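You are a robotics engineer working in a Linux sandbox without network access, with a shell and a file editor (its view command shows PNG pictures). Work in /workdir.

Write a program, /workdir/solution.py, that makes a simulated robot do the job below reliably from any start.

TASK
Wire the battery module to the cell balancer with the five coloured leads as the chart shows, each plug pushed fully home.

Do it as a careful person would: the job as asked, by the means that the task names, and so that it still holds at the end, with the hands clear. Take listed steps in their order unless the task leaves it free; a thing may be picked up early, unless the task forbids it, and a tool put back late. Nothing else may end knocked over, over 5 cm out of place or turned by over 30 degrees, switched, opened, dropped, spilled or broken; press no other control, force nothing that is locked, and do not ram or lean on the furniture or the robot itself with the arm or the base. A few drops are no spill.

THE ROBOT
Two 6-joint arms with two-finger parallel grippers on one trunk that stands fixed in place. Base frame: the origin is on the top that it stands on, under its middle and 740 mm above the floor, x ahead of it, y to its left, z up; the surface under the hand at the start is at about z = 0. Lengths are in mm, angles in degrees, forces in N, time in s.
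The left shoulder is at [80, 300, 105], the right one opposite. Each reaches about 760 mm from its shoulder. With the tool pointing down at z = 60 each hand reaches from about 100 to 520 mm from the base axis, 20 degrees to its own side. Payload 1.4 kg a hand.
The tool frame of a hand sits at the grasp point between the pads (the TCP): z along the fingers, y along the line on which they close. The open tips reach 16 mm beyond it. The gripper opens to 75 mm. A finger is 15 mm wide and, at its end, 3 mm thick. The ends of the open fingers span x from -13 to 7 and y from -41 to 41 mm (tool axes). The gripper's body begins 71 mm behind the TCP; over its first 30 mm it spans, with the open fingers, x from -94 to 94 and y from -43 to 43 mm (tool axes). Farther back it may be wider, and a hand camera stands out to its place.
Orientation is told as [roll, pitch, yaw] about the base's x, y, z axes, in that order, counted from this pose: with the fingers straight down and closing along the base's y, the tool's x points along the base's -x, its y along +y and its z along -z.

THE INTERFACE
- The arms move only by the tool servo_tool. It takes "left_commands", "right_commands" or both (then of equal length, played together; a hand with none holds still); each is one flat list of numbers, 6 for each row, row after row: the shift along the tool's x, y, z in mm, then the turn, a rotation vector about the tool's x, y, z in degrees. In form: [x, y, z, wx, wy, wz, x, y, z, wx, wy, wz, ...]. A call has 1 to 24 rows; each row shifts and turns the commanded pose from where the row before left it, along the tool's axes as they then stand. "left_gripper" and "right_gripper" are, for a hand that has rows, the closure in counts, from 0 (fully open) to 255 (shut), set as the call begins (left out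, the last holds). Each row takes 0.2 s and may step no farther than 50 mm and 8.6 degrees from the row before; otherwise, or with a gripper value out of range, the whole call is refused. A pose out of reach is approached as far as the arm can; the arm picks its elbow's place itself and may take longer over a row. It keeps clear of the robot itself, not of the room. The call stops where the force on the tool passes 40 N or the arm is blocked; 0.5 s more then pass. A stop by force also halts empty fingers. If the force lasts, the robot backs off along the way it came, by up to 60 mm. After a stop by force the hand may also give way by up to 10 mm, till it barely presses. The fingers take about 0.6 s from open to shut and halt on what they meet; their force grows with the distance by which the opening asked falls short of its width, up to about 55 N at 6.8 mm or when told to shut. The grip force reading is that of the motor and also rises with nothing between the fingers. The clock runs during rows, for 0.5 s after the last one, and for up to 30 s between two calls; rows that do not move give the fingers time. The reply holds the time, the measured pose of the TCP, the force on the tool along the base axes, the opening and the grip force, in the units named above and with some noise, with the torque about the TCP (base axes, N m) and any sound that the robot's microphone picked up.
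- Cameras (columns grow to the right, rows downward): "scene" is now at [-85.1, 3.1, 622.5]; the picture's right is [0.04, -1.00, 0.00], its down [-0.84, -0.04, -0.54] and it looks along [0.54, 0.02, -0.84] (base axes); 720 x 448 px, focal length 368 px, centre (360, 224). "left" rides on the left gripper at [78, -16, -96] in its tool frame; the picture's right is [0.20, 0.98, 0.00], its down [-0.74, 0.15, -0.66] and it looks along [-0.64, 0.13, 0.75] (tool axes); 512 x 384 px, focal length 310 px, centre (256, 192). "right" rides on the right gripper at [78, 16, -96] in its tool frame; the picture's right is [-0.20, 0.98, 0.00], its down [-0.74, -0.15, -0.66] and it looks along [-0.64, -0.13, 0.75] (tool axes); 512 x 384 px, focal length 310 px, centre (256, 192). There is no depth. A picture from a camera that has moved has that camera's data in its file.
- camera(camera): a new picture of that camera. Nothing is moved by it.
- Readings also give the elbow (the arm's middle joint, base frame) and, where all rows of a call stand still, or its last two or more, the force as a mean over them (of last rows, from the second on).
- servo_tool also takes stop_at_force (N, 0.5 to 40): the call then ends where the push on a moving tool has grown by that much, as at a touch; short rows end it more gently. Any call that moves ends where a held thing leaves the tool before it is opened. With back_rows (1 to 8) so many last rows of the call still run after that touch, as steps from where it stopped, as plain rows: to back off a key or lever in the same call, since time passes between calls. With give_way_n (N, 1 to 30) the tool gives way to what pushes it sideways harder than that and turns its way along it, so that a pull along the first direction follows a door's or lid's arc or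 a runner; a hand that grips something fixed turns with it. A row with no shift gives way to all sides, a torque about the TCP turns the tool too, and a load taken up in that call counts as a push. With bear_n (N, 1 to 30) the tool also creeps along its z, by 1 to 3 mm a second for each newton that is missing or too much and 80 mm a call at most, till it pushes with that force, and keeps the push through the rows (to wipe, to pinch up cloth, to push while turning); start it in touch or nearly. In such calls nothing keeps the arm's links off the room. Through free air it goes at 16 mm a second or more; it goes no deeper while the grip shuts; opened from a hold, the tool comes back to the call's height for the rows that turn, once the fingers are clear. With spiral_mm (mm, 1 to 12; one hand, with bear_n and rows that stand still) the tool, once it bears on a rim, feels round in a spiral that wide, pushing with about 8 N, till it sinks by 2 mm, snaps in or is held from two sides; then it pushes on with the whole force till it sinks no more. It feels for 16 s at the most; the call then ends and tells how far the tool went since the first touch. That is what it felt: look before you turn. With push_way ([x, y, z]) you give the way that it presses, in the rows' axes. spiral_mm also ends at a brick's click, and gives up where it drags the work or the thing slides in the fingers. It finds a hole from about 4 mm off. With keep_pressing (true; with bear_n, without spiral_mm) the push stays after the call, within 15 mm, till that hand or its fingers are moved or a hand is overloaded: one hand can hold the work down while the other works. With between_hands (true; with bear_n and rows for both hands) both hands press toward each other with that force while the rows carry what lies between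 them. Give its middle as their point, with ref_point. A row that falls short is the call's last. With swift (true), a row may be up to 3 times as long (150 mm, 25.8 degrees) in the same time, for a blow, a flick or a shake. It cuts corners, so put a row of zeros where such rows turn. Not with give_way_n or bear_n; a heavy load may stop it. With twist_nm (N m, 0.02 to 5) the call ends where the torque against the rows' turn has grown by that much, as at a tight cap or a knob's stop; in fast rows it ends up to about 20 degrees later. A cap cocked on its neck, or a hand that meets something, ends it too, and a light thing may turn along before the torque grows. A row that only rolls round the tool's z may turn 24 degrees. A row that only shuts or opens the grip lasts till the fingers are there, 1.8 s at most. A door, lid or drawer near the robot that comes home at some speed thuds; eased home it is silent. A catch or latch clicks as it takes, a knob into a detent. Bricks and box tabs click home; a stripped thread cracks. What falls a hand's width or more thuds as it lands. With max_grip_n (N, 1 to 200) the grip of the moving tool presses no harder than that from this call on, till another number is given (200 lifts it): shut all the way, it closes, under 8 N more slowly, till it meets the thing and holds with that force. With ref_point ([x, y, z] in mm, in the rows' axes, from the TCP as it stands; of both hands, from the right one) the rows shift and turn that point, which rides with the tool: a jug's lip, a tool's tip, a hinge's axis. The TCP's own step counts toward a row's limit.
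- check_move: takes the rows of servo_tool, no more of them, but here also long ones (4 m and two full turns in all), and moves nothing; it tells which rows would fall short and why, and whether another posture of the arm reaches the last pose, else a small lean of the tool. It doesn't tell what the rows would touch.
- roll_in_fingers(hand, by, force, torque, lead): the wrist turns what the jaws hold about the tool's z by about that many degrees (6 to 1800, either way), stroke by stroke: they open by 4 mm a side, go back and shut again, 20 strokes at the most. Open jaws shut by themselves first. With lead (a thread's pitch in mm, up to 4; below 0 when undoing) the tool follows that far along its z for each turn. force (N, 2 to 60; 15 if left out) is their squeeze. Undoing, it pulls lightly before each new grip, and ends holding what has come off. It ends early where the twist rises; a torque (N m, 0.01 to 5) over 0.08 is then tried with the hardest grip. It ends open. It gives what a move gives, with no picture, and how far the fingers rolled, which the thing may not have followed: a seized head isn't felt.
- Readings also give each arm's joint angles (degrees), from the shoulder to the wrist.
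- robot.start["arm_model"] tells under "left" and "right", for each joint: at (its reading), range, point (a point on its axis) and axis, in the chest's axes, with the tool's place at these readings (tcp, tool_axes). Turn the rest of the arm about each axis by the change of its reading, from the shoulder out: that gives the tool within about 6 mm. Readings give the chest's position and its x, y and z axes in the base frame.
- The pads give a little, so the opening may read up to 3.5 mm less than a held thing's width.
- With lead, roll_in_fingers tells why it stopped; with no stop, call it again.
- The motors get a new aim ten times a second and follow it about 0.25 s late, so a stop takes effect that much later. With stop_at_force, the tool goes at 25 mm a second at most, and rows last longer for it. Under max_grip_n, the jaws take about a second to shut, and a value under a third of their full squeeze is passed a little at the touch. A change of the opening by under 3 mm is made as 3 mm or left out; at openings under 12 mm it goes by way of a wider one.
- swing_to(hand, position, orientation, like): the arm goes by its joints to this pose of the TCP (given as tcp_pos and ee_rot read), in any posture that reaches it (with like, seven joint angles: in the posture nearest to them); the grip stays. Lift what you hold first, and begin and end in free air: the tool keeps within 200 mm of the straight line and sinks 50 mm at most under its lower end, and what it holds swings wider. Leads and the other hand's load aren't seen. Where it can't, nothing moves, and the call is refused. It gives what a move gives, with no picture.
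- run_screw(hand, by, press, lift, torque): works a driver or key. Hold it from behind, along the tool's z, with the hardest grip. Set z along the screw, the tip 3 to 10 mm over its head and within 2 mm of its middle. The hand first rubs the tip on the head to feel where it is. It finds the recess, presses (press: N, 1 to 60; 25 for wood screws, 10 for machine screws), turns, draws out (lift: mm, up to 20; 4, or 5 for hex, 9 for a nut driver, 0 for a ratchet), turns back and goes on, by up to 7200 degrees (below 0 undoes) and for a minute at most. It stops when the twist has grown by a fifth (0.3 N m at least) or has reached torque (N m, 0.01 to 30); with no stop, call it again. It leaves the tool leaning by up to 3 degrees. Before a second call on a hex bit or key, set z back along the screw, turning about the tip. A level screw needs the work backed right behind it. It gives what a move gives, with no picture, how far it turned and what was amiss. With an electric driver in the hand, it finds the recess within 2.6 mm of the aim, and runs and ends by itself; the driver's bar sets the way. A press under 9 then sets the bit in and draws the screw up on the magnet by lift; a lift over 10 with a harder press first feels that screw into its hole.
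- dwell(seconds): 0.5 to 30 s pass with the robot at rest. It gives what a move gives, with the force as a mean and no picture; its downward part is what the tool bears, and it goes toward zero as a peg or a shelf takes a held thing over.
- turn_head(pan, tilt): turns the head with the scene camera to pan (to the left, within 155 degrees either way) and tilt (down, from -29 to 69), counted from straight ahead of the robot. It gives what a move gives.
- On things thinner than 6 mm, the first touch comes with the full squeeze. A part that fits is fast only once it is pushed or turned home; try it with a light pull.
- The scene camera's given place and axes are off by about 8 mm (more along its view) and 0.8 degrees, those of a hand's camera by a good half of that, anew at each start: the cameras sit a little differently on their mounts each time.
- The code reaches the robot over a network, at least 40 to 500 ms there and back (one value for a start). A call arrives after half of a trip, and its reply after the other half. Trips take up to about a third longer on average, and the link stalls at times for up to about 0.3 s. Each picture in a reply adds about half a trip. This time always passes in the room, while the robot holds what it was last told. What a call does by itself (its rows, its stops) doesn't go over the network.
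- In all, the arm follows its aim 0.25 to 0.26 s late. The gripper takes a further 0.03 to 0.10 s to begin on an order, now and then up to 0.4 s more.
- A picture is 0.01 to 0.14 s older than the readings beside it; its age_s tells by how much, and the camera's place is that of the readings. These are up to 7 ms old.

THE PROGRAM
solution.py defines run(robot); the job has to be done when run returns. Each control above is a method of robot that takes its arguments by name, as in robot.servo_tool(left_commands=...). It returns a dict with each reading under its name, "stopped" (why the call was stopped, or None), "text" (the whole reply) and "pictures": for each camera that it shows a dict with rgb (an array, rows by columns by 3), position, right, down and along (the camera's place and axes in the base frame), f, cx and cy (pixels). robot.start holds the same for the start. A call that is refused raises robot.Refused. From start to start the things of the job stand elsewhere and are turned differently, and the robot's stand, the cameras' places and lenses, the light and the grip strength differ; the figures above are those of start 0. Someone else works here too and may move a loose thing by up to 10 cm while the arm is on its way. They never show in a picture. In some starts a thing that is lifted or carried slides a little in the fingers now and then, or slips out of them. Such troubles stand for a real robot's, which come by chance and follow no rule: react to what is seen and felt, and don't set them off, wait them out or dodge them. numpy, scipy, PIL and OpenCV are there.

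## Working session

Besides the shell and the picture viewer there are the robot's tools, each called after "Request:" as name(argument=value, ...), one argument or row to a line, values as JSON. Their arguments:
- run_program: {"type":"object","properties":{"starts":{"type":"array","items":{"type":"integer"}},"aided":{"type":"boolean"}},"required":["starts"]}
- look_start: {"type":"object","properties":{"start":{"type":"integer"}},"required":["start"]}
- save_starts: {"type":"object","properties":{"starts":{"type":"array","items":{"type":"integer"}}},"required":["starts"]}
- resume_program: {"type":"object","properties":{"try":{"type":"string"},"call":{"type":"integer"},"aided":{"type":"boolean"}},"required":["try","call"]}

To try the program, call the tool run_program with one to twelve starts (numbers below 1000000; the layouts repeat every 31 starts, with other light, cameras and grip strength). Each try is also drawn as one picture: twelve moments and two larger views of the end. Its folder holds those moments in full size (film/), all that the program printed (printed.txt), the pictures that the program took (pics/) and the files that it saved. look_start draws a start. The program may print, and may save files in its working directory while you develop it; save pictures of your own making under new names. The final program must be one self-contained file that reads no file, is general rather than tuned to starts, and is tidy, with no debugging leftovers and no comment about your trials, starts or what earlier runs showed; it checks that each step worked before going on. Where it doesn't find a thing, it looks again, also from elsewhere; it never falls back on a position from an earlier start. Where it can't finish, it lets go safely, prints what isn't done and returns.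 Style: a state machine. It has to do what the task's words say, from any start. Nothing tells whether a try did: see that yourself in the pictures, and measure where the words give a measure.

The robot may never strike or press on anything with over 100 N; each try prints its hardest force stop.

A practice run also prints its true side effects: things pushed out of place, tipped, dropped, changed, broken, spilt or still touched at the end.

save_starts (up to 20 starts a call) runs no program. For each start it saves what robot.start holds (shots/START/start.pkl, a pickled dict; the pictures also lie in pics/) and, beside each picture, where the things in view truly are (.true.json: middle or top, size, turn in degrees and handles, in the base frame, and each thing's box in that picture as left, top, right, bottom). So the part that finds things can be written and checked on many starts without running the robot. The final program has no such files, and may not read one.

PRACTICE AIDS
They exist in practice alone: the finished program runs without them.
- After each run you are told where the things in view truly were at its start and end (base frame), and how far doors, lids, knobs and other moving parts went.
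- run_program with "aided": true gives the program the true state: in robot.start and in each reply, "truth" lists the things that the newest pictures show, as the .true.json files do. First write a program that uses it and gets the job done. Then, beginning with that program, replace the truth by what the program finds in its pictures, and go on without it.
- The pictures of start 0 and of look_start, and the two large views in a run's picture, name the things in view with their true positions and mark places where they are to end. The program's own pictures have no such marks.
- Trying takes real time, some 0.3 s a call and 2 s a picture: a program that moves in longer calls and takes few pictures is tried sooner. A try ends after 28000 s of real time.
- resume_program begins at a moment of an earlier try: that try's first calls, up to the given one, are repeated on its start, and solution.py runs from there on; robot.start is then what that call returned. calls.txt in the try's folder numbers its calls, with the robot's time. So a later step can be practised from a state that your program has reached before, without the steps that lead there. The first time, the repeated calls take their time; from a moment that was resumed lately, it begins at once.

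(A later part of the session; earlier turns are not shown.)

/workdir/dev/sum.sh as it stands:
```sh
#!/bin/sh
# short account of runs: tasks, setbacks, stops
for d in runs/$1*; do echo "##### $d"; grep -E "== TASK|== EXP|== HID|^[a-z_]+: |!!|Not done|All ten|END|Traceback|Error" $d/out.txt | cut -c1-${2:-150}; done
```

```bash
cd /workdir && cat src/e_job.py
```

```text
# ---------------------------------------------------------------- job

PITCH, STEEP_PITCH, FLAT_PITCH = radians([45, 10, 53])
PICK_WIDTH, RELEASE_WIDTH, DRAW_WIDTH, HELD_WIDTH = 23, 19, 28, 10.8
CARRY_HEIGHT, SHED_HEIGHT, STANDOFF = 75, 170, 16
PICK_LEANS, PUSH_LEANS = radians([0, 6, -6, 12, -12]), radians([0, 15, -15, 30, -30, 42, -42])
DRAW_PITCHES, DRAW_YAWS = radians([10, 28, 44]), radians([0, 25, -25])
ENOUGH_FORCE = 32
# Poses from which to look at a lying plug: the tool's pitch in degrees, and how far back and up from the grip.
GLANCES = ((25, 25, 60), (25, 50, 70), (35, 30, 55), (25, 25, 100), (44, 35, 45), (25, 25, 130), (35, 0, 110))
# Aims for the pin, aside and up from the middle of the hole.
ENTRY_TRIALS = ((0, 0.3), (0, 0.3), (0, 2.2), (0, -1.6), (1.8, 1.2), (-1.8, -0.6), (0, 4.4), (0, -4),
                (-1.8, 1.2), (1.8, -0.6), (0, 6.6), (0, -6.4))
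# Forces with which to feel for the hole. A pin that is in sinks by GIVE between them; one on the rim reads DEPTH_ON_RIM.
PROBES, GIVE, DEPTH_ON_RIM, SURELY_IN = (4, 10), 3.5, 1, 9
# Pushes along the socket, aside and up.
PUSHES = ((15, 0, 0), (20, 0, 0), (24, 0, 0), (27, 0, 0), (30, 0, 0), (32, 0, 0), (5, 0, 0), (31, 0, -3), (31, 3, 0), (31, -3, 0), (31, 0, 3))
MOST_FELT = 36
# A plug that stands out by less than the first gap is home, by less than the second it is past its snap.
HOME_GAP, SNAP_GAP = 0.7, 2.5

# A plug on the table, the top view that shows it, its cable, and whether it is seen itself or only that cable.
Loose = namedtuple("Loose", "colour place top cable seen")
# Plugging: take the plug that lies at `place` with this grip, and push it into a box with the hand leaning.
Plugging = namedtuple("Plugging", "cost colour place hand box lean pitch grip glance")
# Pressing: take a new hold of a plug that sticks in its socket, and push it home.
Pressing = namedtuple("Pressing", "cost colour place hand box lean pitch")
# Drawing: take hold of a lead at `place`, and lay that part of it down at `goal`. The grips are those at either end.
Drawing = namedtuple("Drawing", "cost colour place hand goal grips")
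# A way to shift a lead from a hold to a goal, with the places where its loose plugs will then lie.
Shift = namedtuple("Shift", "cost hold goal places by_barrel")


def cheapest(tasks):
    return min(tasks, key=lambda task: task.cost, default=None)


@functools.cache
def held(pitch):
    """A plug in the tool frame."""
    return inv(grip_on_plug(pitch)) @ pose(-1.7 * Z)


def boot_of(plug):
    return apply(plug, -(BARREL + BOOT) * X)


def loose(colour, place, top, seen=True):
    return Loose(colour, place, top, [(length, frame) for length, frame in top.follow_cable(colour, boot_of(place)) if length < 170], seen)


def area_of(points):
    return cv2.convexHull(np.array(points, np.float32)[:, :2].copy())


def cover(areas, plug, stations=(-10, -BARREL, -55)):
    """1 if a part of a plug lies in one of the areas of the table, 0 if it is well outside them all."""
    points = apply(plug, np.outer(stations, X))[:, :2].tolist()
    return ramp(max((cv2.pointPolygonTest(area, point, True) for area in areas for point in points), default=-np.inf), -24, 0)


def trailed(plug, length, hold, goal):
    """Where a plug comes to lie when its cable is towed from a hold that far behind it."""
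    start = barrel = apply(plug, -BARREL / 2 * X)
    reach = max(norm(start - hold), 0.88 * (length + BARREL / 2 + BOOT))
    for point in np.linspace(hold, goal, 10):
        barrel = point + (barrel - point) * min(1, reach / (norm(barrel - point) + 1e-6))
    turned = wrapped(bearing_of(barrel - goal) - heading_of(plug)) * ramp(norm(barrel - start), 0, 50)
    return upright(*barrel[:2], heading_of(plug) + turned, PLUG_RADIUS) @ pose(BARREL / 2 * X)


def with_other_end(lead):
    return itertools.zip_longest(lead, lead[::-1] if len(lead) > 1 else ())


class Planner:
    """Works out which plug to take next, with which hand and how."""

    def __init__(self, world, arms, rows):
        self.world, self.arms, self.rows = world, arms, rows
        self.stuck, self.failed_holds, self.failed_pushes = [], [], []

    def open_boxes(self, colour):
        return [name for name in BOXES if self.rows[colour] not in self.world.seated[name]]

    def plugged_boxes(self, colour):
        return [name for name in BOXES if name not in self.open_boxes(colour)]

    def socket(self, colour, box):
        return self.world.socket(box, self.rows[colour])

    def failures_at(self, colour, place):
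        return [task for task in self.failed_holds if task.colour == colour and distance(task.place, place) < 15]

    def failures_in(self, colour, box):
        return [task for task in self.failed_pushes if (task.colour, task.box) == (colour, box)]

    def penalty(self, hand, colour, place):
        return sum(300 + 300 * (task.hand == hand) for task in self.failures_at(colour, place))

    def aside(self, frame):
        """How far to the left of the middle between the boxes a thing lies."""
        return apply(inv(self.world.box("balancer")), frame[:3, 3])[1] - BOXES["balancer"].width / 2

    def likeliest(self, colour, sightings):
        """The loose plugs of a colour among sightings from several pictures; those that can never be taken count for less."""
        rated = [(sighting.merit - 0.1 * len(self.failures_at(colour, sighting.frame)), sighting.frame, top) for sighting, top in sightings]
        kept = []
        for merit, place, top in sorted(rated, key=lambda entry: -entry[0]):
            if merit > 0.42 and all(distance(place, plug.place) > 22 for plug in kept):
                kept.append(loose(colour, place, top))
        return kept[:len(self.open_boxes(colour))]

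    def hidden_end(self, colour, lead, top):
        """Where a plug that isn't seen has to be, found by following the cable from the other end; None if that can't be done."""
        starts = [boot_of(plug.place) for plug in lead] + [top.shown_at(boot_of(self.socket(colour, box))) for box in self.plugged_boxes(colour)]
        cable = top.follow_cable(colour, starts[0] if starts else top.points[top.layer(colour) == top.layer(colour).max()][0])
        return loose(colour, cable[-1][1] @ upright(-BARREL - BOOT, 0, np.pi), top, False) if cable else None

    # ---- the order of work

    def arch(self, colour, boxes=BOXES):
        """Corners of the part of the table over which a lead hangs when it is plugged into these boxes."""
        sockets = [self.socket(colour, box) for box in boxes]
        return [(1 - share) * apply(near, -out * X) + share * apply(far, -out * X)
                for near, far in zip(sockets, sockets[::-1]) for share, out in ((0, 0), (0, 80), (0.4, 145))]

    def arches(self, but):
        """The areas under the leads that are plugged in. A plug that lies there can't be lifted without lifting them too."""
        return [area_of(self.arch(colour, boxes)) for colour in COLOURS if colour != but and (boxes := self.plugged_boxes(colour))]

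    def order(self, leads):
        """The order of colours in which the fewest leads get under an earlier one; a lead that is begun comes first."""
        @functools.cache
        def covers(earlier, colour):
            arch, lying = self.arch(earlier), [frame[:3, 3] for plug in leads[earlier] for _, frame in plug.cable]
            return [max((cover([area_of(area)], plug.place) for plug in leads[colour]), default=0) for area in (arch, arch + lying)]

        def cost(colour, earlier):
            fenced, brushed = np.transpose([covers(other, colour) for other in earlier])
            return fenced.max() + 0.1 * brushed.sum() + len(earlier) * (20 * len(self.plugged_boxes(colour)) + 0.01 * len(leads[colour]))

        return min(itertools.permutations(leads), key=lambda order: sum(cost(order[rank], order[:rank]) for rank in range(1, len(order))))

    def upset(self, plug, box, other):
        """How much plugging one end of a lead upsets its other end: by passing over it, twisting, covering or dragging it."""
        socket = self.socket(plug.colour, box)
        passes_over = (self.aside(other.place) - self.aside(plug.place)) * (self.aside(other.place) - self.aside(socket)) < 0
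        twists = (self.aside(other.place) > self.aside(plug.place)) == (self.aside(socket) > 0)
        return (passes_over + 0.35 * twists + 0.4 * cover([area_of(self.arch(plug.colour, [box]))], other.place)
                + ramp(distance(other.place, socket), 200, 380))

    def tasks(self, colour, lead):
        """What to do with a lead, the best first: draw it clear if an end of it lies badly, else plug an end in."""
        boxes, arches = self.open_boxes(colour), self.arches(colour)
        pushes = {box: self.easiest_pushes(colour, box) for box in boxes}
        pluggings = [{box: task for box in boxes if (task := self.plugging(plug, box, pushes[box]))} for plug in lead]
        awkward = [not tasks or bool(self.failures_at(colour, plug.place)) or cover(arches, plug.place) > 0.75 for plug, tasks in zip(lead, pluggings)]
        if any(awkward):
            yield self.drawing(lead, awkward, {hand for box in boxes for hand in pushes[box]})
        rated = []
        for (plug, other), tasks, later in zip(with_other_end(lead), pluggings, pluggings[::-1]):
            for box, task in tasks.items():
                second = min((second.cost for name, second in later.items() if name != box), default=700)
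                rated.append((task.cost + (second + 500 * self.upset(plug, box, other) if other else 0), task))
        yield min(rated, key=lambda entry: entry[0], default=(0, None))[1]

    # ---- ways to do it

    def ways_to_push(self, arm, colour, box, pitches):
        """The leans and pitches in which a hand can plug a socket, each with its effort; a leaning wrist can push harder."""
        socket, failed = self.socket(colour, box), [task for task in self.failures_in(colour, box) if task.hand == arm.hand]
        for lean, pitch in itertools.product(PUSH_LEANS, pitches):
            home = socket @ rolled(lean) @ inv(held(pitch))
            postures = (arm.reaches(shifted(home, rise * Z - back * socket[:3, 0]), RELEASE_WIDTH, 4.5)
                        for back, rise in ((0, 0), (PIN + STANDOFF, 0), (PIN + STANDOFF, CARRY_HEIGHT - SOCKET_HEIGHT)))
            postures = list(itertools.takewhile(lambda q: q is not None, postures))
            if len(postures) == 3:
                weakness = max(ENOUGH_FORCE - arm.strength(postures[0], socket[:3, 0], held(pitch)[:3, 3]), 0)
                penalty = sum(60 + 200 * ((task.lean, task.pitch) == (lean, pitch)) for task in failed)
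                yield 15 * weakness + 40 * abs(lean) + 100 * (pitch - PITCH) + penalty, lean, pitch

    def easiest_pushes(self, colour, box, pitches=(PITCH,)):
        return {hand: push for hand, arm in self.arms.items() if (push := min(self.ways_to_push(arm, colour, box, pitches), default=None))}

    @staticmethod
    def way_to_take(arm, plug):
        """A grip on a lying plug and a posture from which to look at it first, or None."""
        grips = (grip_on_plug(PITCH, lean, PICK_WIDTH) for lean in PICK_LEANS)
        grip = next((grip for grip in grips if all(arm.reaches(shifted(plug @ grip, rise * Z), PICK_WIDTH) is not None for rise in (0, 26))), None)
        for pitch, back, rise in GLANCES if grip is not None else ():
            glance = arm.reaches(shifted(plug @ pose(-back * X) @ grip_on_plug(radians(pitch)), rise * Z), PICK_WIDTH, 10)
            if glance is not None:
                return grip, glance
        return None

    def plugging(self, plug, box, pushes):
        middle = (plug.place[1, 3] + self.socket(plug.colour, box)[1, 3]) / 2
        return cheapest(Plugging(effort - 0.1 * self.arms[hand].side * middle + self.penalty(hand, plug.colour, plug.place),
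                                 plug.colour, plug.place, hand, box, lean, pitch, *way)
                        for hand, (effort, lean, pitch) in pushes.items()
                        if plug.seen and (way := self.way_to_take(self.arms[hand], plug.place)))

    def pressing(self, colour, box):
        return cheapest(Pressing(effort, colour, self.socket(colour, box), hand, box, lean, pitch)
                        for hand, (effort, lean, pitch) in self.easiest_pushes(colour, box, (PITCH, FLAT_PITCH)).items())

    # ---- drawing a lead clear

    def within_span(self, colour, point, span):
        return all(norm(boot_of(self.socket(colour, box)) - point) < span for box in self.plugged_boxes(colour))

    def easily_taken(self, place, hands):
        """Whether a hand can take a plug there, even if it comes to lie a little turned."""
        places = [place] + [place @ pose(-40 * X) @ upright(0, 0, angle) @ pose(30 * X) for angle in radians([15, -15])]
        return any(all(self.way_to_take(self.arms[hand], place) for place in places) for hand in hands)

    def drawbacks(self, plug):
        """A function that tells what speaks against a place for a plug."""
        arches, boxes, surroundings = self.arches(plug.colour), self.world.boxes(), grid(range(-50, 20, 5), range(-20, 21, 5), 0)

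        def cost(place):
            gap = min(box_gap(BOXES[name], frame, place[:3, 3]) for name, frame in boxes.items())
            askew = abs(wrapped(heading_of(place) - heading_of(boxes["balancer"])))
            return (500 * cover(arches, place, (5, -BARREL, -55)) + 500 * plug.top.clutter(apply(place, surroundings), plug.colour)
                    + 150 * ramp(gap, 80, 20) + 80 * max(askew - 1, 0))
        return cost

    def effort_to_hold(self, plug, hold):
        crowd = plug.top.clutter(apply(hold, grid(range(-12, 13, 4), (-18, -14, -10, 10, 14, 18), 0)))
        return 400 * crowd + 800 * cover(self.arches(plug.colour), hold, (10, -10))

    def swings(self, plug, other=None):
        """Ways to lay a plug elsewhere by its barrel. It swings about a point of its cable, and keeps off the lead's other end."""
        hold, here, drawbacks = plug.place @ pose(GRIP_PLACE * X), plug.place[:3, 3], self.drawbacks(plug)
        pivot = ([apply(plug.place, -130 * X)] + [frame[:3, 3] for length, frame in plug.cable if 50 < length < 110])[-1]
        other_leg = np.array([other.place[:3, 3]] + [frame[:3, 3] for length, frame in other.cable if length < 90] if other else [1e3 * Z])
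        effort = self.effort_to_hold(plug, hold) + (drawbacks(other.place) if other else 0)
        for spot in here + grid(*[np.arange(-175, 176, 25)] * 2, 0):
            swing = wrapped(bearing_of(spot - pivot) - heading_of(plug.place))
            if norm(spot - here) > 30 and abs(swing) < radians(110) and self.within_span(plug.colour, spot, LEAD_SPAN - 20):
                cost = (effort + 0.5 * norm(spot - here) + max(norm(here - pivot) - norm(spot - pivot), 0)
                        + 400 * ramp(cdist(np.linspace(here, spot, 20)[5:], other_leg).min(), 25, 12))
                for bend in radians([0, 20, -20]):
                    place = upright(*spot[:2], heading_of(plug.place) + 1.2 * swing + bend, PLUG_RADIUS)
< truncated lines 246-442 >
...OST_SETBACKS:
            return self.give_up
        if not planner.stuck and not any(map(planner.open_boxes, COLOURS)):
            return self.inspect
        leads = self.loose_leads()
        pressings = (planner.pressing(colour, box) for colour, box in planner.stuck if len(planner.failures_in(colour, box)) < 8)
        tasks = (task for colour in planner.order(leads) for task in planner.tasks(colour, leads[colour]))
        self.task = next(filter(None, itertools.chain(pressings, tasks)), None)
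        if not self.task:
            raise Setback("no plug can be taken")
        return {Plugging: self.approach, Pressing: self.regrip, Drawing: self.draw_clear}[type(self.task)]

    def draw_clear(self):
        arm, task = self.arm, self.task
        start, end = task.place @ task.grips[0], task.goal @ task.grips[1]
        arm.travel(arm.near(shifted(start, 45 * Z), arm.solve(start)), DRAW_WIDTH)
        arm.run_up(shifted(start, 20 * Z), -Z, FINGER_TIP)
        for rise in (8, -5):
            arm.creep(FINGER_TIP, shifted(start, rise * Z))
        arm.grip(SHUT)
        rise = 24 if arm.width() > PLUG_RADIUS else 12
        last = arm.solve(end)
        stops = [arm.near(arm.raised(start, rise)), arm.near(arm.raised(end, rise, last), last)]
        try:
            arm.tug(arm.path(stops + [arm.near(shifted(end, 2 * Z), last)]))
        except HeldBack:
            arm.travel(arm.near(shifted(start, 15 * Z)))
            raise
        self.planner.failed_holds.append(task)
        self.setbacks += 1
        return self.withdraw

    # ---- taking it

    def approach(self):
        arm, world, task = self.arm, self.world, self.task
        arm.travel(task.glance, PICK_WIDTH)
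        view, missed = self.look(arm.hand)
        if missed and not self.planner.failures_at(task.colour, task.place):
            raise Setback(f"the {missed[0]} isn't where it was seen")
        top = TopView(view, world.boxes(), task.place[:2, 3] - 110, task.place[:2, 3] + 110)
        near = [sighting.frame for sighting in top.plugs(task.colour)
                if np.all(np.abs(apply(inv(task.place), sighting.frame[:3, 3])) < (32, 20, 1)) and sighting.frame[:3, 0] @ task.place[:3, 0] > 0.8]
        if not world.find_lying_plug(view, task.colour, *((near[0], 0.4) if near else (task.place, 0.65))):
            raise Setback("the plug isn't where it was seen")
        if tilt_of(world.plug()) < radians(-6) and not self.planner.failures_at(task.colour, task.place):
            raise Setback("the plug lies on another lead")
        return self.grasp

    def grasp(self):
        arm, world = self.arm, self.world

        def at_plug(rise):
            plug = world.plug()
            tilt = min(tilt_of(plug), radians(14)) * (tilt_of(plug) > radians(5))
            return shifted(upright(*plug[:2, 3], heading_of(plug), PLUG_RADIUS) @ tilted(tilt) @ self.task.grip, rise * Z)

        arm.run_up(at_plug(26), -Z, FINGER_TIP)
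        view = world.hand_view(arm.hand)
        world.insist(lambda least_hits: world.fit_loose_plug(view, least_hits), "plug", World.NUDGED)
        for rise in (14, 3, -4):
            arm.creep(FINGER_TIP, at_plug(rise))
        self.close_on_plug()
        return self.lift

    def close_on_plug(self):
        along = (inv(self.arm.tool() @ held(self.task.pitch)) @ self.world.plug())[0, 3]
        self.arm.grip(SHUT)
        self.check_hold()
        self.world.expect_plug(self.task.colour, held(self.task.pitch) @ pose(along * X), World.HELD, self.arm.hand)

    def check_hold(self):
        if abs(self.arm.width() - HELD_WIDTH) > 1.2:
            raise Setback("the fingers don't have the barrel")

    def lift(self):
        """Raise the plug; if a lead hangs over it, draw it back first, so that its pin doesn't hook that lead."""
        arm, world = self.arm, self.world
        plug, low = arm.tool() @ world.plug(), shifted(arm.tool(), 6 * Z)
        covered, onward = cover(self.planner.arches(self.task.colour), plug, (PIN, 0)) > 0.2, plug[:3, 0] * (1, 1, 0)
        backs = [shifted(low, -length * onward) for length in (42, 30, 20) if covered] + [shifted(low, 15 * Z - 12 * onward)]
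        back = next((back for back in backs if arm.reaches(back, HELD_WIDTH, 4) is not None), shifted(low, 15 * Z))
        raised = arm.solve(arm.raised(back, CARRY_HEIGHT - (back @ world.plug())[2, 3]), arm.joints())
        arm.follow(arm.path([arm.near(back), self.task.glance if raised is None else raised]))
        return self.carry

    def shed(self):
        """Lift the plug high with its pin pointing up, so that other leads slide off its boot."""
        arm, self.has_shed = self.arm, True
        plug = arm.tool() @ self.world.plug()
        for tilt in radians([35, 25, 12, 0, -15]):
            tool = plug @ pose(rotation=turn(-tilt * Y)) @ inv(self.world.plug())
            q = arm.solve(arm.raised(tool, SHED_HEIGHT - plug[2, 3]), arm.joints())
            if q is not None and all(arm.clearance(step, HELD_WIDTH) > 4 for step in arm.path([q])):
                arm.tug(arm.path([q]))
                break
        return self.carry

    def carry(self):
        self.arm.travel(self.arm.solve(self.tool_at(-STANDOFF - 4, 0, CARRY_HEIGHT - SOCKET_HEIGHT)))
        self.look_at_socket()
        return self.enter

    # ---- plugging it in

    def tool_at(self, depth, aside=0.0, up=0.0):
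        """The tool's pose with the pin's tip this deep in the socket."""
        return self.socket() @ pose((depth - PIN, aside, up)) @ rolled(self.task.lean) @ inv(self.world.plug())

    def pin(self):
        """The pin's tip in the tool frame."""
        return apply(self.world.plug(), PIN * X)

    def tip(self):
        """The pin's tip in the socket's frame."""
        return apply(inv(self.socket()) @ self.arm.tool(), self.pin())

    def push(self, depth, force, aside=0.0, up=0.0):
        return self.arm.push(self.tool_at(depth, aside, up), self.socket()[:3, :3] @ force, self.world.plug()[:3, 3])

    def look_at_socket(self):
        world, box = self.world, self.task.box
        self.check_hold()
        view = world.hand_view(self.arm.hand)
        if not world.insist(lambda least_hits: world.fit_box(view, box, least_hits), box, World.BOX_SHOVED):
            raise Setback("the socket isn't where it was seen")
        slip = inv(held(self.task.pitch)) @ world.plug()
        if abs(slip[0, 3]) > 8 or abs(slip[2, 0]) > 0.2:
            raise Setback("the plug has slipped in the fingers")

    def enter(self):
        arm = self.arm
        arm.heard_snap, self.at_socket = False, True
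        for aim in ENTRY_TRIALS:
            arm.run_up(self.tool_at(-STANDOFF, *aim), self.socket()[:3, 0], self.pin())
            for depth in (-9, -4):
                self.look_at_socket()
                arm.creep(self.pin(), self.tool_at(depth, *aim))
            arm.creep(self.pin(), self.tool_at(0, *aim), self.tool_at(8, *aim))
            if self.feel_hole(aim):
                return self.push_home
        raise Setback("the pin didn't find the hole")

    def feel_hole(self, aim):
        """Whether the pin is in: it sinks further as the push grows, or it won't come out. If not, it has been drawn back."""
        arm, depths = self.arm, []
        for force in PROBES:
            self.push(8 + force / 2, (force, 0, 0), *aim)
            depths.append(self.tip()[0])
            if arm.leans_on_something() and depths[0] < SURELY_IN:
                raise Setback("the hand touches a box")
            if depths[0] < DEPTH_ON_RIM:
                break
        if arm.heard_snap or depths[0] > SURELY_IN + 2 or (depths[-1] - depths[0] > GIVE and depths[-1] > SURELY_IN):
            return True
        arm.move(self.tool_at(min(depths[0], 3) - 11, *np.clip(self.tip()[1:], -2.5, 2.5)), free=False)
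        if self.tip()[0] > depths[0] - 2:
            return True
        self.world.plug_base = self.world.plug_base @ pose(0.7 * np.clip(DEPTH_ON_RIM - depths[0], -5, 5) * X)
        return False

    def push_home(self):
        """Push harder step by step until the plug snaps in, and then once more."""
        most = np.inf
        for force, aside, up in PUSHES:
            force, snapped = min(force, most), self.arm.heard_snap
            if not self.push(min(PIN + 3, self.tip()[0] + 5), (force, aside, up)):
                if self.tip()[0] < 5:
                    raise Setback("the push was stopped, and the pin has come out")
                break
            if snapped or self.arm.leans_on_something():
                break
            most = force + MOST_FELT - self.arm.felt()
        return self.let_go

    def let_go(self):
        arm, world, task = self.arm, self.world, self.task
        world.holder = None
        world.seated[task.box].add(self.planner.rows[task.colour])
        if not arm.heard_snap:
            print(f"The {task.colour} plug hasn't snapped into the {task.box} yet.")
            self.planner.stuck.append((task.colour, task.box))
            self.planner.failed_pushes.append(task)
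            self.setbacks += 1
        if task.box == "module":
            world.belief.loosen("module", (1.5, 1, 0.012))
        for _ in range(2):
            arm.relax()
        arm.grip(closure_for(RELEASE_WIDTH))
        inward, _, up = (self.socket() @ rolled(task.lean))[:3, :3].T
        off = shifted(arm.tool(), 20 * up - 6 * inward)
        arm.move(off, arm.raised(shifted(off, -20 * inward), 45))
        self.park(arm.hand)
        return self.survey

    def regrip(self):
        """Take a new hold of a plug that isn't home."""
        arm, world, task = self.arm, self.world, self.task

        def at_plug(rise, plug):
            return plug @ rolled(task.lean) @ pose(rise * Z) @ inv(held(task.pitch))

        self.at_socket = True
        arm.travel(arm.solve(at_plug(35, self.socket() @ pose(-25 * X))), PICK_WIDTH)
        view, _ = self.look(arm.hand)
        gap = world.plug_gap(view, task.colour, self.socket())
        if gap is None and any(isinstance(other, Pressing) for other in self.planner.failures_in(task.colour, task.box)):
            self.unseat(task.colour, task.box)
        if gap is None:
            raise Setback("the plug can't be made out in its socket")
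        plug = self.socket() @ pose(-gap * X)
        arm.run_up(at_plug(20, plug), -(plug @ rolled(task.lean))[:3, 2], FINGER_TIP)
        for rise in (9, 0):
            arm.creep(FINGER_TIP, at_plug(rise, plug))
        self.close_on_plug()
        self.unseat(task.colour, task.box)
        if gap < SNAP_GAP:
            self.planner.failed_pushes.append(task)
        arm.heard_snap = gap < SNAP_GAP
        self.push(PIN - gap + 4, (22 if arm.heard_snap else 10, 0, 0))
        return self.push_home

    def unseat(self, colour, box):
        self.world.seated[box].discard(self.planner.rows[colour])
        self.planner.stuck = [other for other in self.planner.stuck if other != (colour, box)]

    def gaps_in(self, box):
        """For each colour, how far its plug stands out of a box in the pictures that show it; nothing if no hand can look."""
        world, gaps = self.world, []
        for arm in sorted(self.arms.values(), key=lambda arm: -arm.side * world.box(box)[1, 3]):
            for aside in (35, -35, 0) if len(gaps) < 2 else ():
                view = self.go_and_look(arm.hand, world.box(box) @ pose((-45, aside, 135), tool_attitude(STEEP_PITCH)))
                if view:
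                    gaps.append([world.plug_gap(view, colour, self.planner.socket(colour, box)) for colour in COLOURS])
            self.park(arm.hand)
        return {colour: [gap for gap in seen if gap is not None] for colour, seen in zip(COLOURS, zip(*gaps))}

    def inspect(self):
        """Look at every plug once more, since work on one lead may have pulled at another."""
        planner = self.planner
        for box in BOXES:
            for colour, gaps in self.gaps_in(box).items():
                pressings = sum(isinstance(task, Pressing) for task in planner.failures_in(colour, box))
                if (np.median(gaps) if gaps else SNAP_GAP) > min(HOME_GAP * (1 + pressings), SNAP_GAP + 0.1):
                    print(f"The {colour} plug doesn't look home in the {box}.")
                    planner.stuck.append((colour, box))
        self.setbacks += bool(planner.stuck)
        return self.survey if planner.stuck else None

    # ---- getting out of trouble

    def recover(self):
        if not self.task:
            for hand in HANDS:
                self.arms[hand].relax()
                self.park(hand)
            return self.survey if self.planner else self.study_bench
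        self.arm.relax()
        holding = self.world.holder and self.arm.width() > 3
        if holding and isinstance(self.trouble, HeldBack) and not (self.has_shed or self.at_socket):
            return self.shed
        (self.planner.failed_pushes if self.at_socket else self.planner.failed_holds).append(self.task)
        if holding:
            depth, *offset = self.tip()
            return self.let_go if depth > 5 and norm(offset) < 5 else self.set_down
        self.world.holder = None
        return self.withdraw

    def set_down(self):
        """Lay the plug on an open place or, if the hand is caught, back where it was."""
        arm, task = self.arm, self.task
        caught = isinstance(self.trouble, HeldBack) and not self.at_socket
        shifts = [] if caught else sorted(self.planner.swings(loose(task.colour, task.place, self.top)), key=lambda shift: shift.cost)
        place = next((shift.places[0] for shift in shifts[:200] if self.planner.easily_taken(shift.places[0], [arm.hand])), task.place)
        spot = upright(*place[:2, 3], heading_of(place), PLUG_RADIUS) @ (self.planner.way_to_take(arm, place) or [grip_on_plug(PITCH)])[0]
        with contextlib.suppress(Setback):
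            if self.tip()[0] > -10:
                arm.move(shifted(arm.tool(), -15 * self.socket()[:3, 0]), free=False)
            arm.move(arm.raised(arm.tool(), max(CARRY_HEIGHT - arm.tool()[2, 3], 0)), free=False)
            arm.travel(arm.solve(shifted(spot, 50 * Z)))
        below = shifted(arm.tool(), (spot[2, 3] + 1 - arm.tool()[2, 3]) * Z)
        self.world.holder = None
        if arm.reaches(below, PICK_WIDTH, 0) is not None:
            arm.move(below, free=False)
        return self.withdraw

    def withdraw(self):
        arm = self.arm
        arm.grip(closure_for(PICK_WIDTH))
        if arm.tool()[2, 3] < 90:
            arm.move(arm.raised(arm.tool(), 95 - arm.tool()[2, 3]))
        self.park(arm.hand)
        return self.survey

    def give_up(self):
        self.world.holder = None
        for hand, arm in self.arms.items():
            with contextlib.suppress(Setback, self.robot.Refused):
                arm.grip(closure_for(PICK_WIDTH))
                self.park(hand)


def run(robot):
    Job(robot).run()
```

```bash
cd /workdir && sed -n 244,445p src/e_job.py
```

```text
                for bend in radians([0, 20, -20]):
                    place = upright(*spot[:2], heading_of(plug.place) + 1.2 * swing + bend, PLUG_RADIUS)
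                    crowded = ramp(cdist(apply(place, np.outer((PIN, -BARREL), X)), other_leg).min(), 45, 20)
                    yield Shift(cost + 80 * abs(bend) + 200 * crowded + drawbacks(place), hold, place @ pose(GRIP_PLACE * X),
                                [place] + ([other.place] if other else []), True)

    def tows(self, plug, other):
        """Ways to tow a lead by the cable behind a plug. The plugs trail after the hand, also from under other leads."""
        drawbacks = self.drawbacks(plug)
        for length, hold in plug.cable:
            effort, here = self.effort_to_hold(plug, hold), hold[:3, 3]
            ends = [(plug.place, length)] + ([(other.place, CABLE - length)] if other else [])
            for way, heading in itertools.product(range(50, 231, 30), radians(range(0, 360, 15))):
                spot = apply(upright(*here[:2], heading, PLUG_RADIUS), way * X)
                if (spot - here) @ (plug.place[:3, 3] - here) > 0.35 * way * norm(plug.place[:3, 3] - here):
                    continue
                places = [trailed(*end, here, spot) for end in ends]
                turned = wrapped(bearing_of(places[0][:3, 3] - spot) - bearing_of(plug.place[:3, 3] - here))
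                crowded = ramp(distance(*places), 35, 15) if other else 0
                cramped = ramp(min(norm(spot[:2] - POSTS, axis=1) - POST_RADII), 130, 50)
                cost = effort + 0.5 * way + 200 * crowded + 100 * cramped + 400 * plug.top.clutter(np.linspace(here, spot, 40)[8:])
                if self.within_span(plug.colour, spot, LEAD_SPAN - length):
                    yield Shift(cost + sum(map(drawbacks, places)), hold, upright(*spot[:2], heading_of(hold) + turned, PLUG_RADIUS), places, False)

    def ways_to_hold(self, colour, hold):
        """The hands and grips with which a lead can be taken hold of, each with its cost and posture, the best first."""
        ways = []
        for (hand, arm), pitch, flip, yaw in itertools.product(self.arms.items(), DRAW_PITCHES, (0, np.pi), DRAW_YAWS):
            grip = upright(0, 0, flip) @ pose(-GRIP_PLACE * X) @ grip_on_plug(pitch)
            q = arm.reaches(hold @ upright(0, 0, yaw) @ grip, DRAW_WIDTH, 10)
            ways += [] if q is None else [(self.penalty(hand, colour, hold) + 60 * pitch + 150 * abs(yaw), arm, grip, yaw, q)]
        return sorted(ways, key=lambda way: way[0])

    @staticmethod
    def drawings_for(colour, shift, ways_to_hold):
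        for (cost, arm, grip, yaw, q), last_yaw in itertools.product(ways_to_hold, DRAW_YAWS[:1 if shift.by_barrel else 3]):
            grips = [upright(0, 0, angle) @ grip for angle in (yaw, last_yaw)]
            end = arm.reaches(shift.goal @ grips[1], DRAW_WIDTH, 10)
            if end is not None and np.abs(end - q).max() < radians(150) and all(arm.clearance(step, DRAW_WIDTH) > 8 for step in arm.line(q, end)):
                yield Drawing(cost + 100 * abs(last_yaw), colour, shift.hold, arm.hand, shift.goal, grips)

    def drawing(self, lead, awkward, hands):
        """The best way to shift a lead so that its plugs can be taken by one of these hands; None if there is none."""
        @functools.cache
        def easily_taken(x, y, heading):
            return self.easily_taken(upright(15 * x, 15 * y, heading / 6, PLUG_RADIUS), hands)

        shifts, colour, holds, best = [], lead[0].colour, {}, Drawing(2500, *[None] * 5)
        for (plug, other), flags in zip(with_other_end(lead), (awkward, awkward[::-1])):
            for shift in itertools.chain(self.tows(plug, other), self.swings(plug, other) if plug.seen else ()):
                left_lying = [flag and distance(end.place, place) < 25 for flag, end, place in zip(flags, (plug, other), shift.places)]
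                shifts.append(shift._replace(cost=shift.cost + 200 * sum(left_lying) + 400 * (sum(left_lying) == sum(flags))))
        for shift in sorted(shifts, key=lambda shift: shift.cost)[:700]:
            if shift.cost > best.cost - 10:
                break
            if id(shift.hold) not in holds:
                holds[id(shift.hold)] = self.ways_to_hold(colour, shift.hold)
            cost = shift.cost + min((way[0] for way in holds[id(shift.hold)]), default=np.inf)
            for place in shift.places:
                cost += 300 * (cost < best.cost and not easily_taken(*np.round([*place[:2, 3] / 15, 6 * heading_of(place)])))
            task = next(self.drawings_for(colour, shift, holds[id(shift.hold)]), None) if cost < best.cost else None
            if task and task.cost + cost - holds[id(shift.hold)][0][0] < best.cost:
                best = task._replace(cost=task.cost + cost - holds[id(shift.hold)][0][0])
        return best if best.hand else None


class Job:
    """The state machine. Each state does one step, checks it, and returns the next state."""
    MOST_SETBACKS = 40

    def __init__(self, robot):
        self.robot, self.world = robot, World(robot)
        self.arms = {hand: Arm(self.world, hand) for hand in HANDS}
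        self.planner, self.task, self.top, self.trouble = None, None, None, None
        self.setbacks, self.has_shed, self.at_socket = 0, False, False

    def run(self):
        state = self.clear_view
        while state:
            try:
                state = state()
            except (Setback, self.robot.Refused) as trouble:
                print(f"{state.__name__}: {trouble}")
                self.trouble, self.setbacks = trouble, self.setbacks + 1
                state = self.recover if self.setbacks < self.MOST_SETBACKS + 4 else self.give_up
        self.report()

    @property
    def arm(self):
        return self.arms[self.task.hand]

    def socket(self):
        return self.planner.socket(self.task.colour, self.task.box)

    def report(self):
        missing = [(colour, name) for colour in COLOURS for name in (self.planner.open_boxes(colour) if self.planner else BOXES)]
        missing += self.planner.stuck if self.planner else []
        print("Not done: " + ", ".join(f"{colour} lead to the {name}" for colour, name in missing) if missing else "All ten plugs are home.")

    def turn_head(self, pan, tilt):
        self.world.readings = self.robot.turn_head(pan=pan, tilt=tilt)

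    def look(self, hand):
        """A picture from a hand, and the boxes that should be in it but are not."""
        view = self.world.hand_view(hand)
        return view, [name for name in BOXES if self.world.fit_box(view, name) == 0]

    def go_and_look(self, hand, target):
        """Look from a pose; None if the hand can't get there."""
        arm = self.arms[hand]
        q = arm.reaches(target, PICK_WIDTH, 12)
        path = None if q is None else arm.route(q, PICK_WIDTH)
        if path is None:
            return None
        arm.follow(path, closure_for(PICK_WIDTH))
        view, _ = self.look(hand)
        return view

    def park(self, hand):
        arm = self.arms[hand]
        if np.abs(arm.joints() - arm.parked()).max() > radians(5):
            arm.travel(arm.parked())

    # ---- getting ready

    def clear_view(self):
        for hand, arm in self.arms.items():
            x, y, _ = arm.tool()[:3, 3]
            raised = arm.solve(pose((x - 60, y, 165), tool_attitude(radians(25))))
            arm.follow(arm.path([raised, arm.parked()]))
            self.world.fit_fingers(hand)
        return self.study_bench

    def study_bench(self):
        for pan, tilt in ((0, 38), (-15, 34), (15, 42), (0, 28)):
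            self.turn_head(pan, tilt)
            view = self.world.scene_view()
            if all([self.world.find_box(view, name) for name in ("balancer", "module")]):
                rows = read_chart(view, self.world.box("balancer"))
                if rows:
                    self.planner = Planner(self.world, self.arms, rows)
                    self.turn_head(0, 57)
                    return self.calibrate_hands
        print("The boxes or the chart could not be made out.")
        return None

    def look_at_box(self, hand, name, pitch):
        """A picture of a box and the table before it, or None."""
        views = (self.go_and_look(hand, self.world.box(name) @ pose((-back, 0, 100), tool_attitude(pitch))) for back in (110, 70))
        return next(filter(None, views), None)

    def calibrate_hands(self):
        for hand, name in zip(HANDS, BOXES):
            self.look_at_box(hand, name, radians(35))
            self.park(hand)
        return self.survey

    # ---- choosing the next plug

    def views_of_table(self):
        """Top views of the table, each with the least merit of a sighting in it: from the head, the hands, the head turned aside."""
        world = self.world
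        view = world.scene_view()
        world.fit_box(view, "balancer")
        if not world.find_box(view, "module"):
            raise Setback("the module isn't in sight")
        self.top = TopView(view, world.boxes(), (60, -560), (700, 560))
        yield self.top, 0.5
        for pan in (35, -35):
            self.turn_head(pan, 57)
            view = world.scene_view()
            self.turn_head(0, 57)
            yield TopView(view, world.boxes(), (0, -700), (750, 700)), 0.6
        for hand, name in zip(HANDS, BOXES):
            view, middle = self.look_at_box(hand, name, STEEP_PITCH), world.box(name)[:2, 3]
            top = view and TopView(view, world.boxes(), middle - 200, middle + 200)
            self.park(hand)
            if top:
                yield top, 0.75

    def loose_leads(self):
        """The loose plugs by colour. If the next lead lacks one, it is sought from elsewhere, and last by following the cable."""
        planner = self.planner
        sightings = {colour: [] for colour in COLOURS if planner.open_boxes(colour)}
        for top, least_merit in self.views_of_table():
            for colour in sightings:
                sightings[colour] += [(sighting, top) for sighting in top.plugs(colour) if sighting.merit > least_merit]
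            leads = {colour: planner.likeliest(colour, seen) for colour, seen in sightings.items()}
            short = [colour for colour, lead in leads.items() if len(lead) < len(planner.open_boxes(colour))]
            if not short or (planner.order(leads)[0] not in short and all(leads.values())):
                break
        for colour in short:
            leads[colour] += filter(None, [planner.hidden_end(colour, leads[colour], self.top)])
        return leads

    def survey(self):
        """Choose the next task. Each lead is finished before the next is begun, so that it comes to lie on top."""
        planner, self.task, self.has_shed, self.at_socket = self.planner, None, False, False
        if self.setbacks >= self.MOST_SETBACKS:
            return self.give_up
        if not planner.stuck and not any(map(planner.open_boxes, COLOURS)):
            return self.inspect
```

Request:
run_program(
  starts=[2,6,9,12],
  aided=true,
)

```text
start 2: the program ran to its end; ended at 408 s after 221 calls; force stops 0; side effects: none; picture: runs/020_start2/film.png
truly, at the start (base frame, mm): black balance lead middle [273.0, 57.0, 2.0]; black banana plug middle [380.0, 79.0, 6.0], turned -97.0 degrees; black banana plug middle [372.0, 10.0, 6.0], turned -97.0 degrees; white balance lead middle [248.0, -161.0, 2.0]; white banana plug middle [358.0, -160.0, 6.0], turned -108.0 degrees; white banana plug middle [336.0, -227.0, 6.0], turned -108.0 degrees; yellow balance lead middle [291.0, 280.0, 2.0]; yellow banana plug middle [400.0, 260.0, 6.0], turned -119.0 degrees; yellow banana plug middle [366.0, 199.0, 6.0], turned -119.0 degrees; blue balance lead middle [348.0, -304.0, 2.0]; blue banana plug middle [462.0, -313.0, 6.0], turned -122.0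 degrees; blue banana plug middle [425.0, -372.0, 6.0], turned -122.0 degrees; red balance lead middle [230.0, -101.0, 4.0]; red banana plug middle [324.0, -42.0, 6.0], turned -77.0 degrees; red banana plug middle [339.0, -110.0, 6.0], turned -75.0 degrees; tapped module middle [524.0, 23.0, 57.0], turned -85.0 degrees
truly, at the end (base frame, mm): black balance lead middle [335.0, -14.0, 20.0]; black banana plug middle [441.0, 84.0, 40.0], turned -85.0 degrees; black banana plug middle [410.0, -120.0, 40.0], turned -90.0 degrees; white balance lead middle [142.0, -108.0, 2.0]; yellow balance lead middle [291.0, 280.0, 2.0]; yellow banana plug middle [400.0, 260.0, 6.0], turned -119.0 degrees; yellow banana plug middle [366.0, 199.0, 6.0], turned -119.0 degrees; blue balance lead middle [348.0, -304.0, 2.0]; blue banana plug middle [425.0, -372.0, 6.0], turned -122.0 degrees; red balance lead middle [342.0, -147.0, 19.0]; red banana plug middle [453.0, -52.0, 40.0], turned -85.0 degrees; red banana plug middle [410.0, -256.0, 40.0], turned -90.0 degrees
seated 4 setbacks 16

start 6: the program ran to its end; ended at 394 s after 228 calls; force stops 0; side effects: none; picture: runs/020_start6/film.png
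truly, at the start (base frame, mm): black balance lead middle [207.0, 124.0, 2.0]; black banana plug middle [317.0, 133.0, 6.0], turned -104.0 degrees; black banana plug middle [300.0, 65.0, 6.0], turned -104.0 degrees; white balance lead middle [232.0, -160.0, 2.0]; white banana plug middle [333.0, -116.0, 6.0], turned -86.0 degrees; white banana plug middle [338.0, -186.0, 6.0], turned -86.0 degrees; yellow balance lead middle [340.0, 255.0, 2.0]; yellow banana plug middle [418.0, 333.0, 6.0], turned -64.0 degrees; yellow banana plug middle [449.0, 270.0, 6.0], turned -64.0 degrees; blue balance lead middle [368.0, -277.0, 2.0]; blue banana plug middle [477.0, -287.0, 6.0], turned -114.0 degrees; blue banana plug middle [449.0, -351.0, 6.0], turned -114.0 degrees; red balance lead middle [201.0, -24.0, 2.0]; red banana plug middle [299.0, 24.0, 6.0], turned -82.0 degrees; red banana plug middle [309.0, -45.0, 6.0], turned -82.0 degrees; tapped module middle [481.0, 81.0, 57.0], turned -92.0 degrees
truly, at the end (base frame, mm): black balance lead middle [320.0, 41.0, 21.0]; black banana plug middle [406.0, 151.0, 40.0], turned -91.0 degrees; black banana plug middle [410.0, -70.0, 40.0], turned -91.0 degrees; white balance lead middle [111.0, -110.0, 2.0]; white banana plug middle [207.0, -110.0, 6.0], turned -112.0 degrees; white banana plug middle [216.0, -163.0, 6.0], turned -106.0 degrees; yellow balance lead middle [340.0, 255.0, 2.0]; yellow banana plug middle [418.0, 333.0, 6.0], turned -64.0 degrees; yellow banana plug middle [449.0, 270.0, 6.0], turned -64.0 degrees; blue balance lead middle [368.0, -277.0, 2.0]; blue banana plug middle [477.0, -287.0, 6.0], turned -114.0 degrees; blue banana plug middle [449.0, -351.0, 6.0], turned -114.0 degrees; red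 balance lead middle [320.0, -96.0, 18.0]; red banana plug middle [402.0, 15.0, 40.0], turned -91.0 degrees; red banana plug middle [410.0, -206.0, 40.0], turned -91.0 degrees
seated 4 setbacks 16

start 9: the program ran to its end; ended at 798 s after 426 calls; force stops 0; side effects: none; picture: runs/020_start9/film.png
truly, at the start (base frame, mm): black balance lead middle [206.0, 185.0, 4.0]; black banana plug middle [312.0, 212.0, 6.0], turned -94.0 degrees; black banana plug middle [307.0, 143.0, 6.0], turned -95.0 degrees; white balance lead middle [248.0, -53.0, 4.0]; white banana plug middle [321.0, -15.0, 6.0], turned -54.0 degrees; white banana plug middle [363.0, -71.0, 6.0], turned -54.0 degrees; yellow balance lead middle [243.0, 402.0, 2.0]; yellow banana plug middle [350.0, 378.0, 6.0], turned -122.0 degrees; yellow banana plug middle [313.0, 318.0, 6.0], turned -122.0 degrees; blue balance lead middle [146.0, -81.0, 3.0]; blue banana plug middle [255.0, -68.0, 6.0], turned -102.0 degrees; blue banana plug middle [241.0, -136.0, 6.0], turned -102.0 degrees; red balance lead middle [278.0, 135.0, 2.0]; red banana plug middle [387.0, 146.0, 6.0], turned -103.0 degrees; red banana plug middle [372.0, 78.0, 6.0], turned -103.0 degrees; tapped module middle [516.0, 175.0, 57.0], turned -83.0 degrees
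truly, at the end (base frame, mm): black balance lead middle [329.0, 133.0, 20.0]; black banana plug middle [430.0, 233.0, 40.0], turned -82.0 degrees; black banana plug middle [410.0, 30.0, 40.0], turned -90.0 degrees; white balance lead middle [353.0, 88.0, 23.0]; white banana plug middle [410.0, -4.0, 40.0], turned -90.0 degrees; white banana plug middle [435.0, 199.0, 40.0], turned -82.0 degrees; yellow balance lead middle [344.0, 65.0, 32.0]; yellow banana plug middle [410.0, -38.0, 40.0], turned -90.0 degrees; yellow banana plug middle [439.0, 165.0, 40.0], turned -82.0 degrees; blue balance lead middle [337.0, 40.0, 22.0]; blue banana plug middle [444.0, 131.0, 40.0], turned -83.0 degrees; blue banana plug middle [410.0, -72.0, 40.0], turned -91.0 degrees; red balance lead middle [336.0, 0.0, 25.0]; red banana plug middle [448.0, 98.0, 40.0], turned -82.0 degrees; red banana plug middle [410.0, -106.0, 40.0], turned -90.0 degrees
seated 10 setbacks 3

start 12: the program ran to its end; ended at 568 s after 376 calls; force stops 0; side effects: none; picture: runs/020_start12/film.png
truly, at the start (base frame, mm): black balance lead middle [251.0, 89.0, 2.0]; black banana plug middle [358.0, 113.0, 6.0], turned -96.0 degrees; black banana plug middle [351.0, 43.0, 6.0], turned -96.0 degrees; white balance lead middle [247.0, -98.0, 3.0]; white banana plug middle [355.0, -121.0, 6.0], turned -120.0 degrees; white banana plug middle [318.0, -183.0, 6.0], turned -120.0 degrees; yellow balance lead middle [296.0, 249.0, 2.0]; yellow banana plug middle [404.0, 271.0, 6.0], turned -97.0 degrees; yellow banana plug middle [395.0, 202.0, 6.0], turned -97.0 degrees; blue balance lead middle [298.0, -354.0, 2.0]; blue banana plug middle [361.0, -263.0, 6.0], turned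 -53.0 degrees; blue banana plug middle [403.0, -319.0, 6.0], turned -53.0 degrees; red balance lead middle [260.0, -52.0, 3.0]; red banana plug middle [346.0, -8.0, 6.0], turned -82.0 degrees; red banana plug middle [375.0, -45.0, 6.0], turned -75.0 degrees; tapped module middle [525.0, 81.0, 57.0], turned -84.0 degrees
truly, at the end (base frame, mm): black balance lead middle [336.0, 37.0, 18.0]; black banana plug middle [441.0, 140.0, 40.0], turned -84.0 degrees; black banana plug middle [410.0, -70.0, 40.0], turned -90.0 degrees; white balance lead middle [337.0, 2.0, 21.0]; white banana plug middle [445.0, 106.0, 40.0], turned -84.0 degrees; white banana plug middle [410.0, -104.0, 40.0], turned -90.0 degrees; yellow balance lead middle [350.0, -28.0, 32.0]; yellow banana plug middle [410.0, -138.0, 40.0], turned -91.0 degrees; yellow banana plug middle [448.0, 72.0, 40.0], turned -84.0 degrees; blue balance lead middle [349.0, -60.0, 38.0]; blue banana plug middle [410.0, -172.0, 40.0], turned -90.0 degrees; blue banana plug middle [452.0, 39.0, 40.0], turned -84.0 degrees; red balance lead middle [345.0, -95.0, 18.0]; red banana plug middle [455.0, 5.0, 40.0], turned -84.0 degrees; red banana plug middle [410.0, -206.0, 40.0], turned -90.0 degrees
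seated 10 setbacks 1
```

```bash
cd /workdir && sh dev/sum.sh 020 170
```

```text
##### runs/020_start12
  == TASK Plugg red cover 0.0 (350 -6 6 h7) left module lean -15 cost 10
  == TASK Plugg red cover 0.0 (383 -41 6 h23) left balancer lean -15 cost 23
  == TASK Plugg black cover 0.0 (350 50 6 h0) left balancer lean 0 cost 1
  == TASK Plugg black cover 0.0 (357 123 6 h38) right module lean 0 cost 13
  == TASK Drawi white cover 0.0 (240 -38 6 h-15) left DRAW to (170 83 6 h-30) cost 88
  == EXPECT (266 -34 6 h-51) (264 -89 6 h-61) [[0.0, -10.0, 0.0], [0.0, -10.0, 0.0]]
  == TASK Plugg white cover 0.0 (237 -87 6 h-52) left balancer lean 0 cost 9
  == TASK Plugg white cover 0.6 (292 -6 6 h0) right module lean 0 cost 5
  == TASK Plugg yellow cover 0.0 (398 206 6 h-7) left module lean 15 cost -4
  == TASK Plugg yellow cover 0.0 (404 280 6 h45) left balancer lean 0 cost -7
  == TASK Plugg blue cover 0.0 (365 -251 6 h38) right balancer lean 42 cost 46
  == TASK Plugg blue cover 0.0 (412 -310 6 h-15) right module lean -30 cost 8
gaps: module bla[-0.5 -0.1] red[-0.1 -0.2] whi[-0.3 -0.2] yel[-0.2 -0.1] blu[-0.1 -0.2]
gaps: balancer bla[-0.1 -0.1  0. ] red[0.3 0.3 0.5] whi[0.2 0.1 0.2] yel[0.2 0.1 0.1] blu[ 0.1 -0.2  0.1]
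All ten plugs are home.
END t 567.6 cpu 33 setbacks 1
##### runs/020_start2
  == HIDDEN blue (454 -288 6 h0)
  == TASK Plugg red cover 0.0 (334 -34 6 h15) left module lean -15 cost 14
  == HIDDEN blue (448 -298 6 h-19)
  == TASK Plugg red cover 0.0 (363 -121 6 h-23) right balancer lean 42 cost 59
  == HIDDEN white (381 -233 6 h-8)
  == HIDDEN blue (422 -303 6 h-28)
  == TASK Plugg black cover 0.0 (388 82 6 h0) left module lean 15 cost 2
  == HIDDEN white (381 -233 6 h-8)
  == HIDDEN blue (443 -305 6 h-20)
  == TASK Plugg black cover 0.0 (380 8 6 h-7) left balancer lean 0 cost 6
  == HIDDEN white (381 -229 6 h-4)
  == HIDDEN blue (420 -301 6 h-28)
  == TASK Drawi white cover 0.0 (195 -183 6 h-47) right DRAW to (74 -113 6 h-56) cost 147
  == EXPECT (251 -187 6 h-23) (244 -151 6 h-12) [[44.0, -0.0, 175.0], [44.0, -0.0, 175.0]]
withdraw: there is no clear way
withdraw: there is no clear way
withdraw: there is no clear way
withdraw: there is no clear way
withdraw: there is no clear way
withdraw: there is no clear way
withdraw: there is no clear way
withdraw: there is no clear way
withdraw: there is no clear way
withdraw: there is no clear way
withdraw: there is no clear way
withdraw: there is no clear way
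withdraw: there is no clear way
withdraw: there is no clear way
withdraw: there is no clear way
Not done: white lead to the module, white lead to the balancer, yellow lead to the module, yellow lead to the balancer, blue lead to the module, blue lead to the balancer
END t 408.0 cpu 84 setbacks 16
##### runs/020_start6
  == TASK Plugg red cover 0.0 (310 28 6 h7) right module lean 0 cost 2
  == TASK Plugg red cover 0.0 (324 -54 6 h-15) left balancer lean -15 cost 23
  == TASK Plugg black cover 0.0 (330 128 6 h-15) right module lean 0 cost 14
  == TASK Plugg black cover 0.0 (311 53 6 h-38) left balancer lean 0 cost 1
  == TASK Drawi white cover 0.0 (185 -198 6 h-38) right DRAW to (64 -128 6 h-57) cost 159
  == EXPECT (220 -173 6 h-16) (247 -134 6 h-2) [[16.0, -0.0, 179.0], [-14.0, -3.0, -154.0]]
withdraw: there is no clear way
withdraw: there is no clear way
withdraw: there is no clear way
withdraw: there is no clear way
withdraw: there is no clear way
withdraw: there is no clear way
withdraw: there is no clear way
withdraw: there is no clear way
withdraw: there is no clear way
withdraw: there is no clear way
withdraw: there is no clear way
withdraw: there is no clear way
withdraw: there is no clear way
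withdraw: there is no clear way
withdraw: there is no clear way
Not done: white lead to the module, white lead to the balancer, yellow lead to the module, yellow lead to the balancer, blue lead to the module, blue lead to the balancer
END t 394.3 cpu 72 setbacks 16
##### runs/020_start9
  == TASK Plugg black cover 0.0 (314 212 6 h0) left module lean 30 cost 38
  == TASK Plugg black cover 0.0 (312 131 6 h-30) left balancer lean 0 cost -8
  == TASK Drawi red cover 0.0 (212 144 6 h71) left DRAW to (152 -78 6 h124) cost 175
  == EXPECT (266 66 6 h52) (286 41 6 h42) [[16.0, -0.0, 179.0], [16.0, -0.0, 179.0]]
  == TASK Plugg white cover 0.0 (317 -9 6 h53) right balancer lean 0 cost -1
  == TASK Plugg white cover 0.0 (361 -67 6 h53) right module lean 15 cost 17
  == TASK Plugg red cover 0.0 (254 84 6 h45) right module lean -15 cost 20
  == HIDDEN blue (367 18 6 h-35)
  == TASK Plugg red cover 0.2 (318 -6 6 h-7) left balancer lean 0 cost 6
  == HIDDEN blue (341 56 6 h-7)
  == TASK Drawi blue cover 0.1 (254 27 6 h99) left DRAW to (107 112 6 h59) cost 121
  == EXPECT (197 77 6 h-21) (227 -90 6 h-59) [[16.0, -0.0, 179.0], [16.0, -0.0, 179.0]]
  == TASK Drawi blue cover 0.0 (201 49 6 h87) left DRAW to (144 106 6 h49) cost 82
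  == EXPECT (239 80 6 h-15) (258 -110 6 h-62) [[16.0, -0.0, 179.0], [16.0, -0.0, 179.0]]
  == TASK Plugg yellow cover 0.0 (312 315 6 h-30) left module lean 15 cost 29
  == TASK Plugg yellow cover 0.0 (355 379 6 h53) left balancer lean 0 cost -17
  == TASK Plugg blue cover 0.0 (215 171 6 h68) right module lean 0 cost 15
  == TASK Plugg blue cover 0.5 (284 -124 6 h-98) left balancer lean 0 cost 10
gaps: module bla[-0.2 -0.  -0. ] red[-0.2 -0.2 -0.3] whi[-0.2  0.  -0. ] yel[-0.1 -0.1  0. ] blu[-0.2 -0.3 -0.1]
gaps: balancer bla[-0.2 -0.2 -0.1] red[-0.  -0.2  0. ] whi[-0.7 -0.  -0. ] yel[-0.  -0.   0.1] blu[-0.3 -0.3 -0.2]
All ten plugs are home.
END t 798.0 cpu 53 setbacks 3
```

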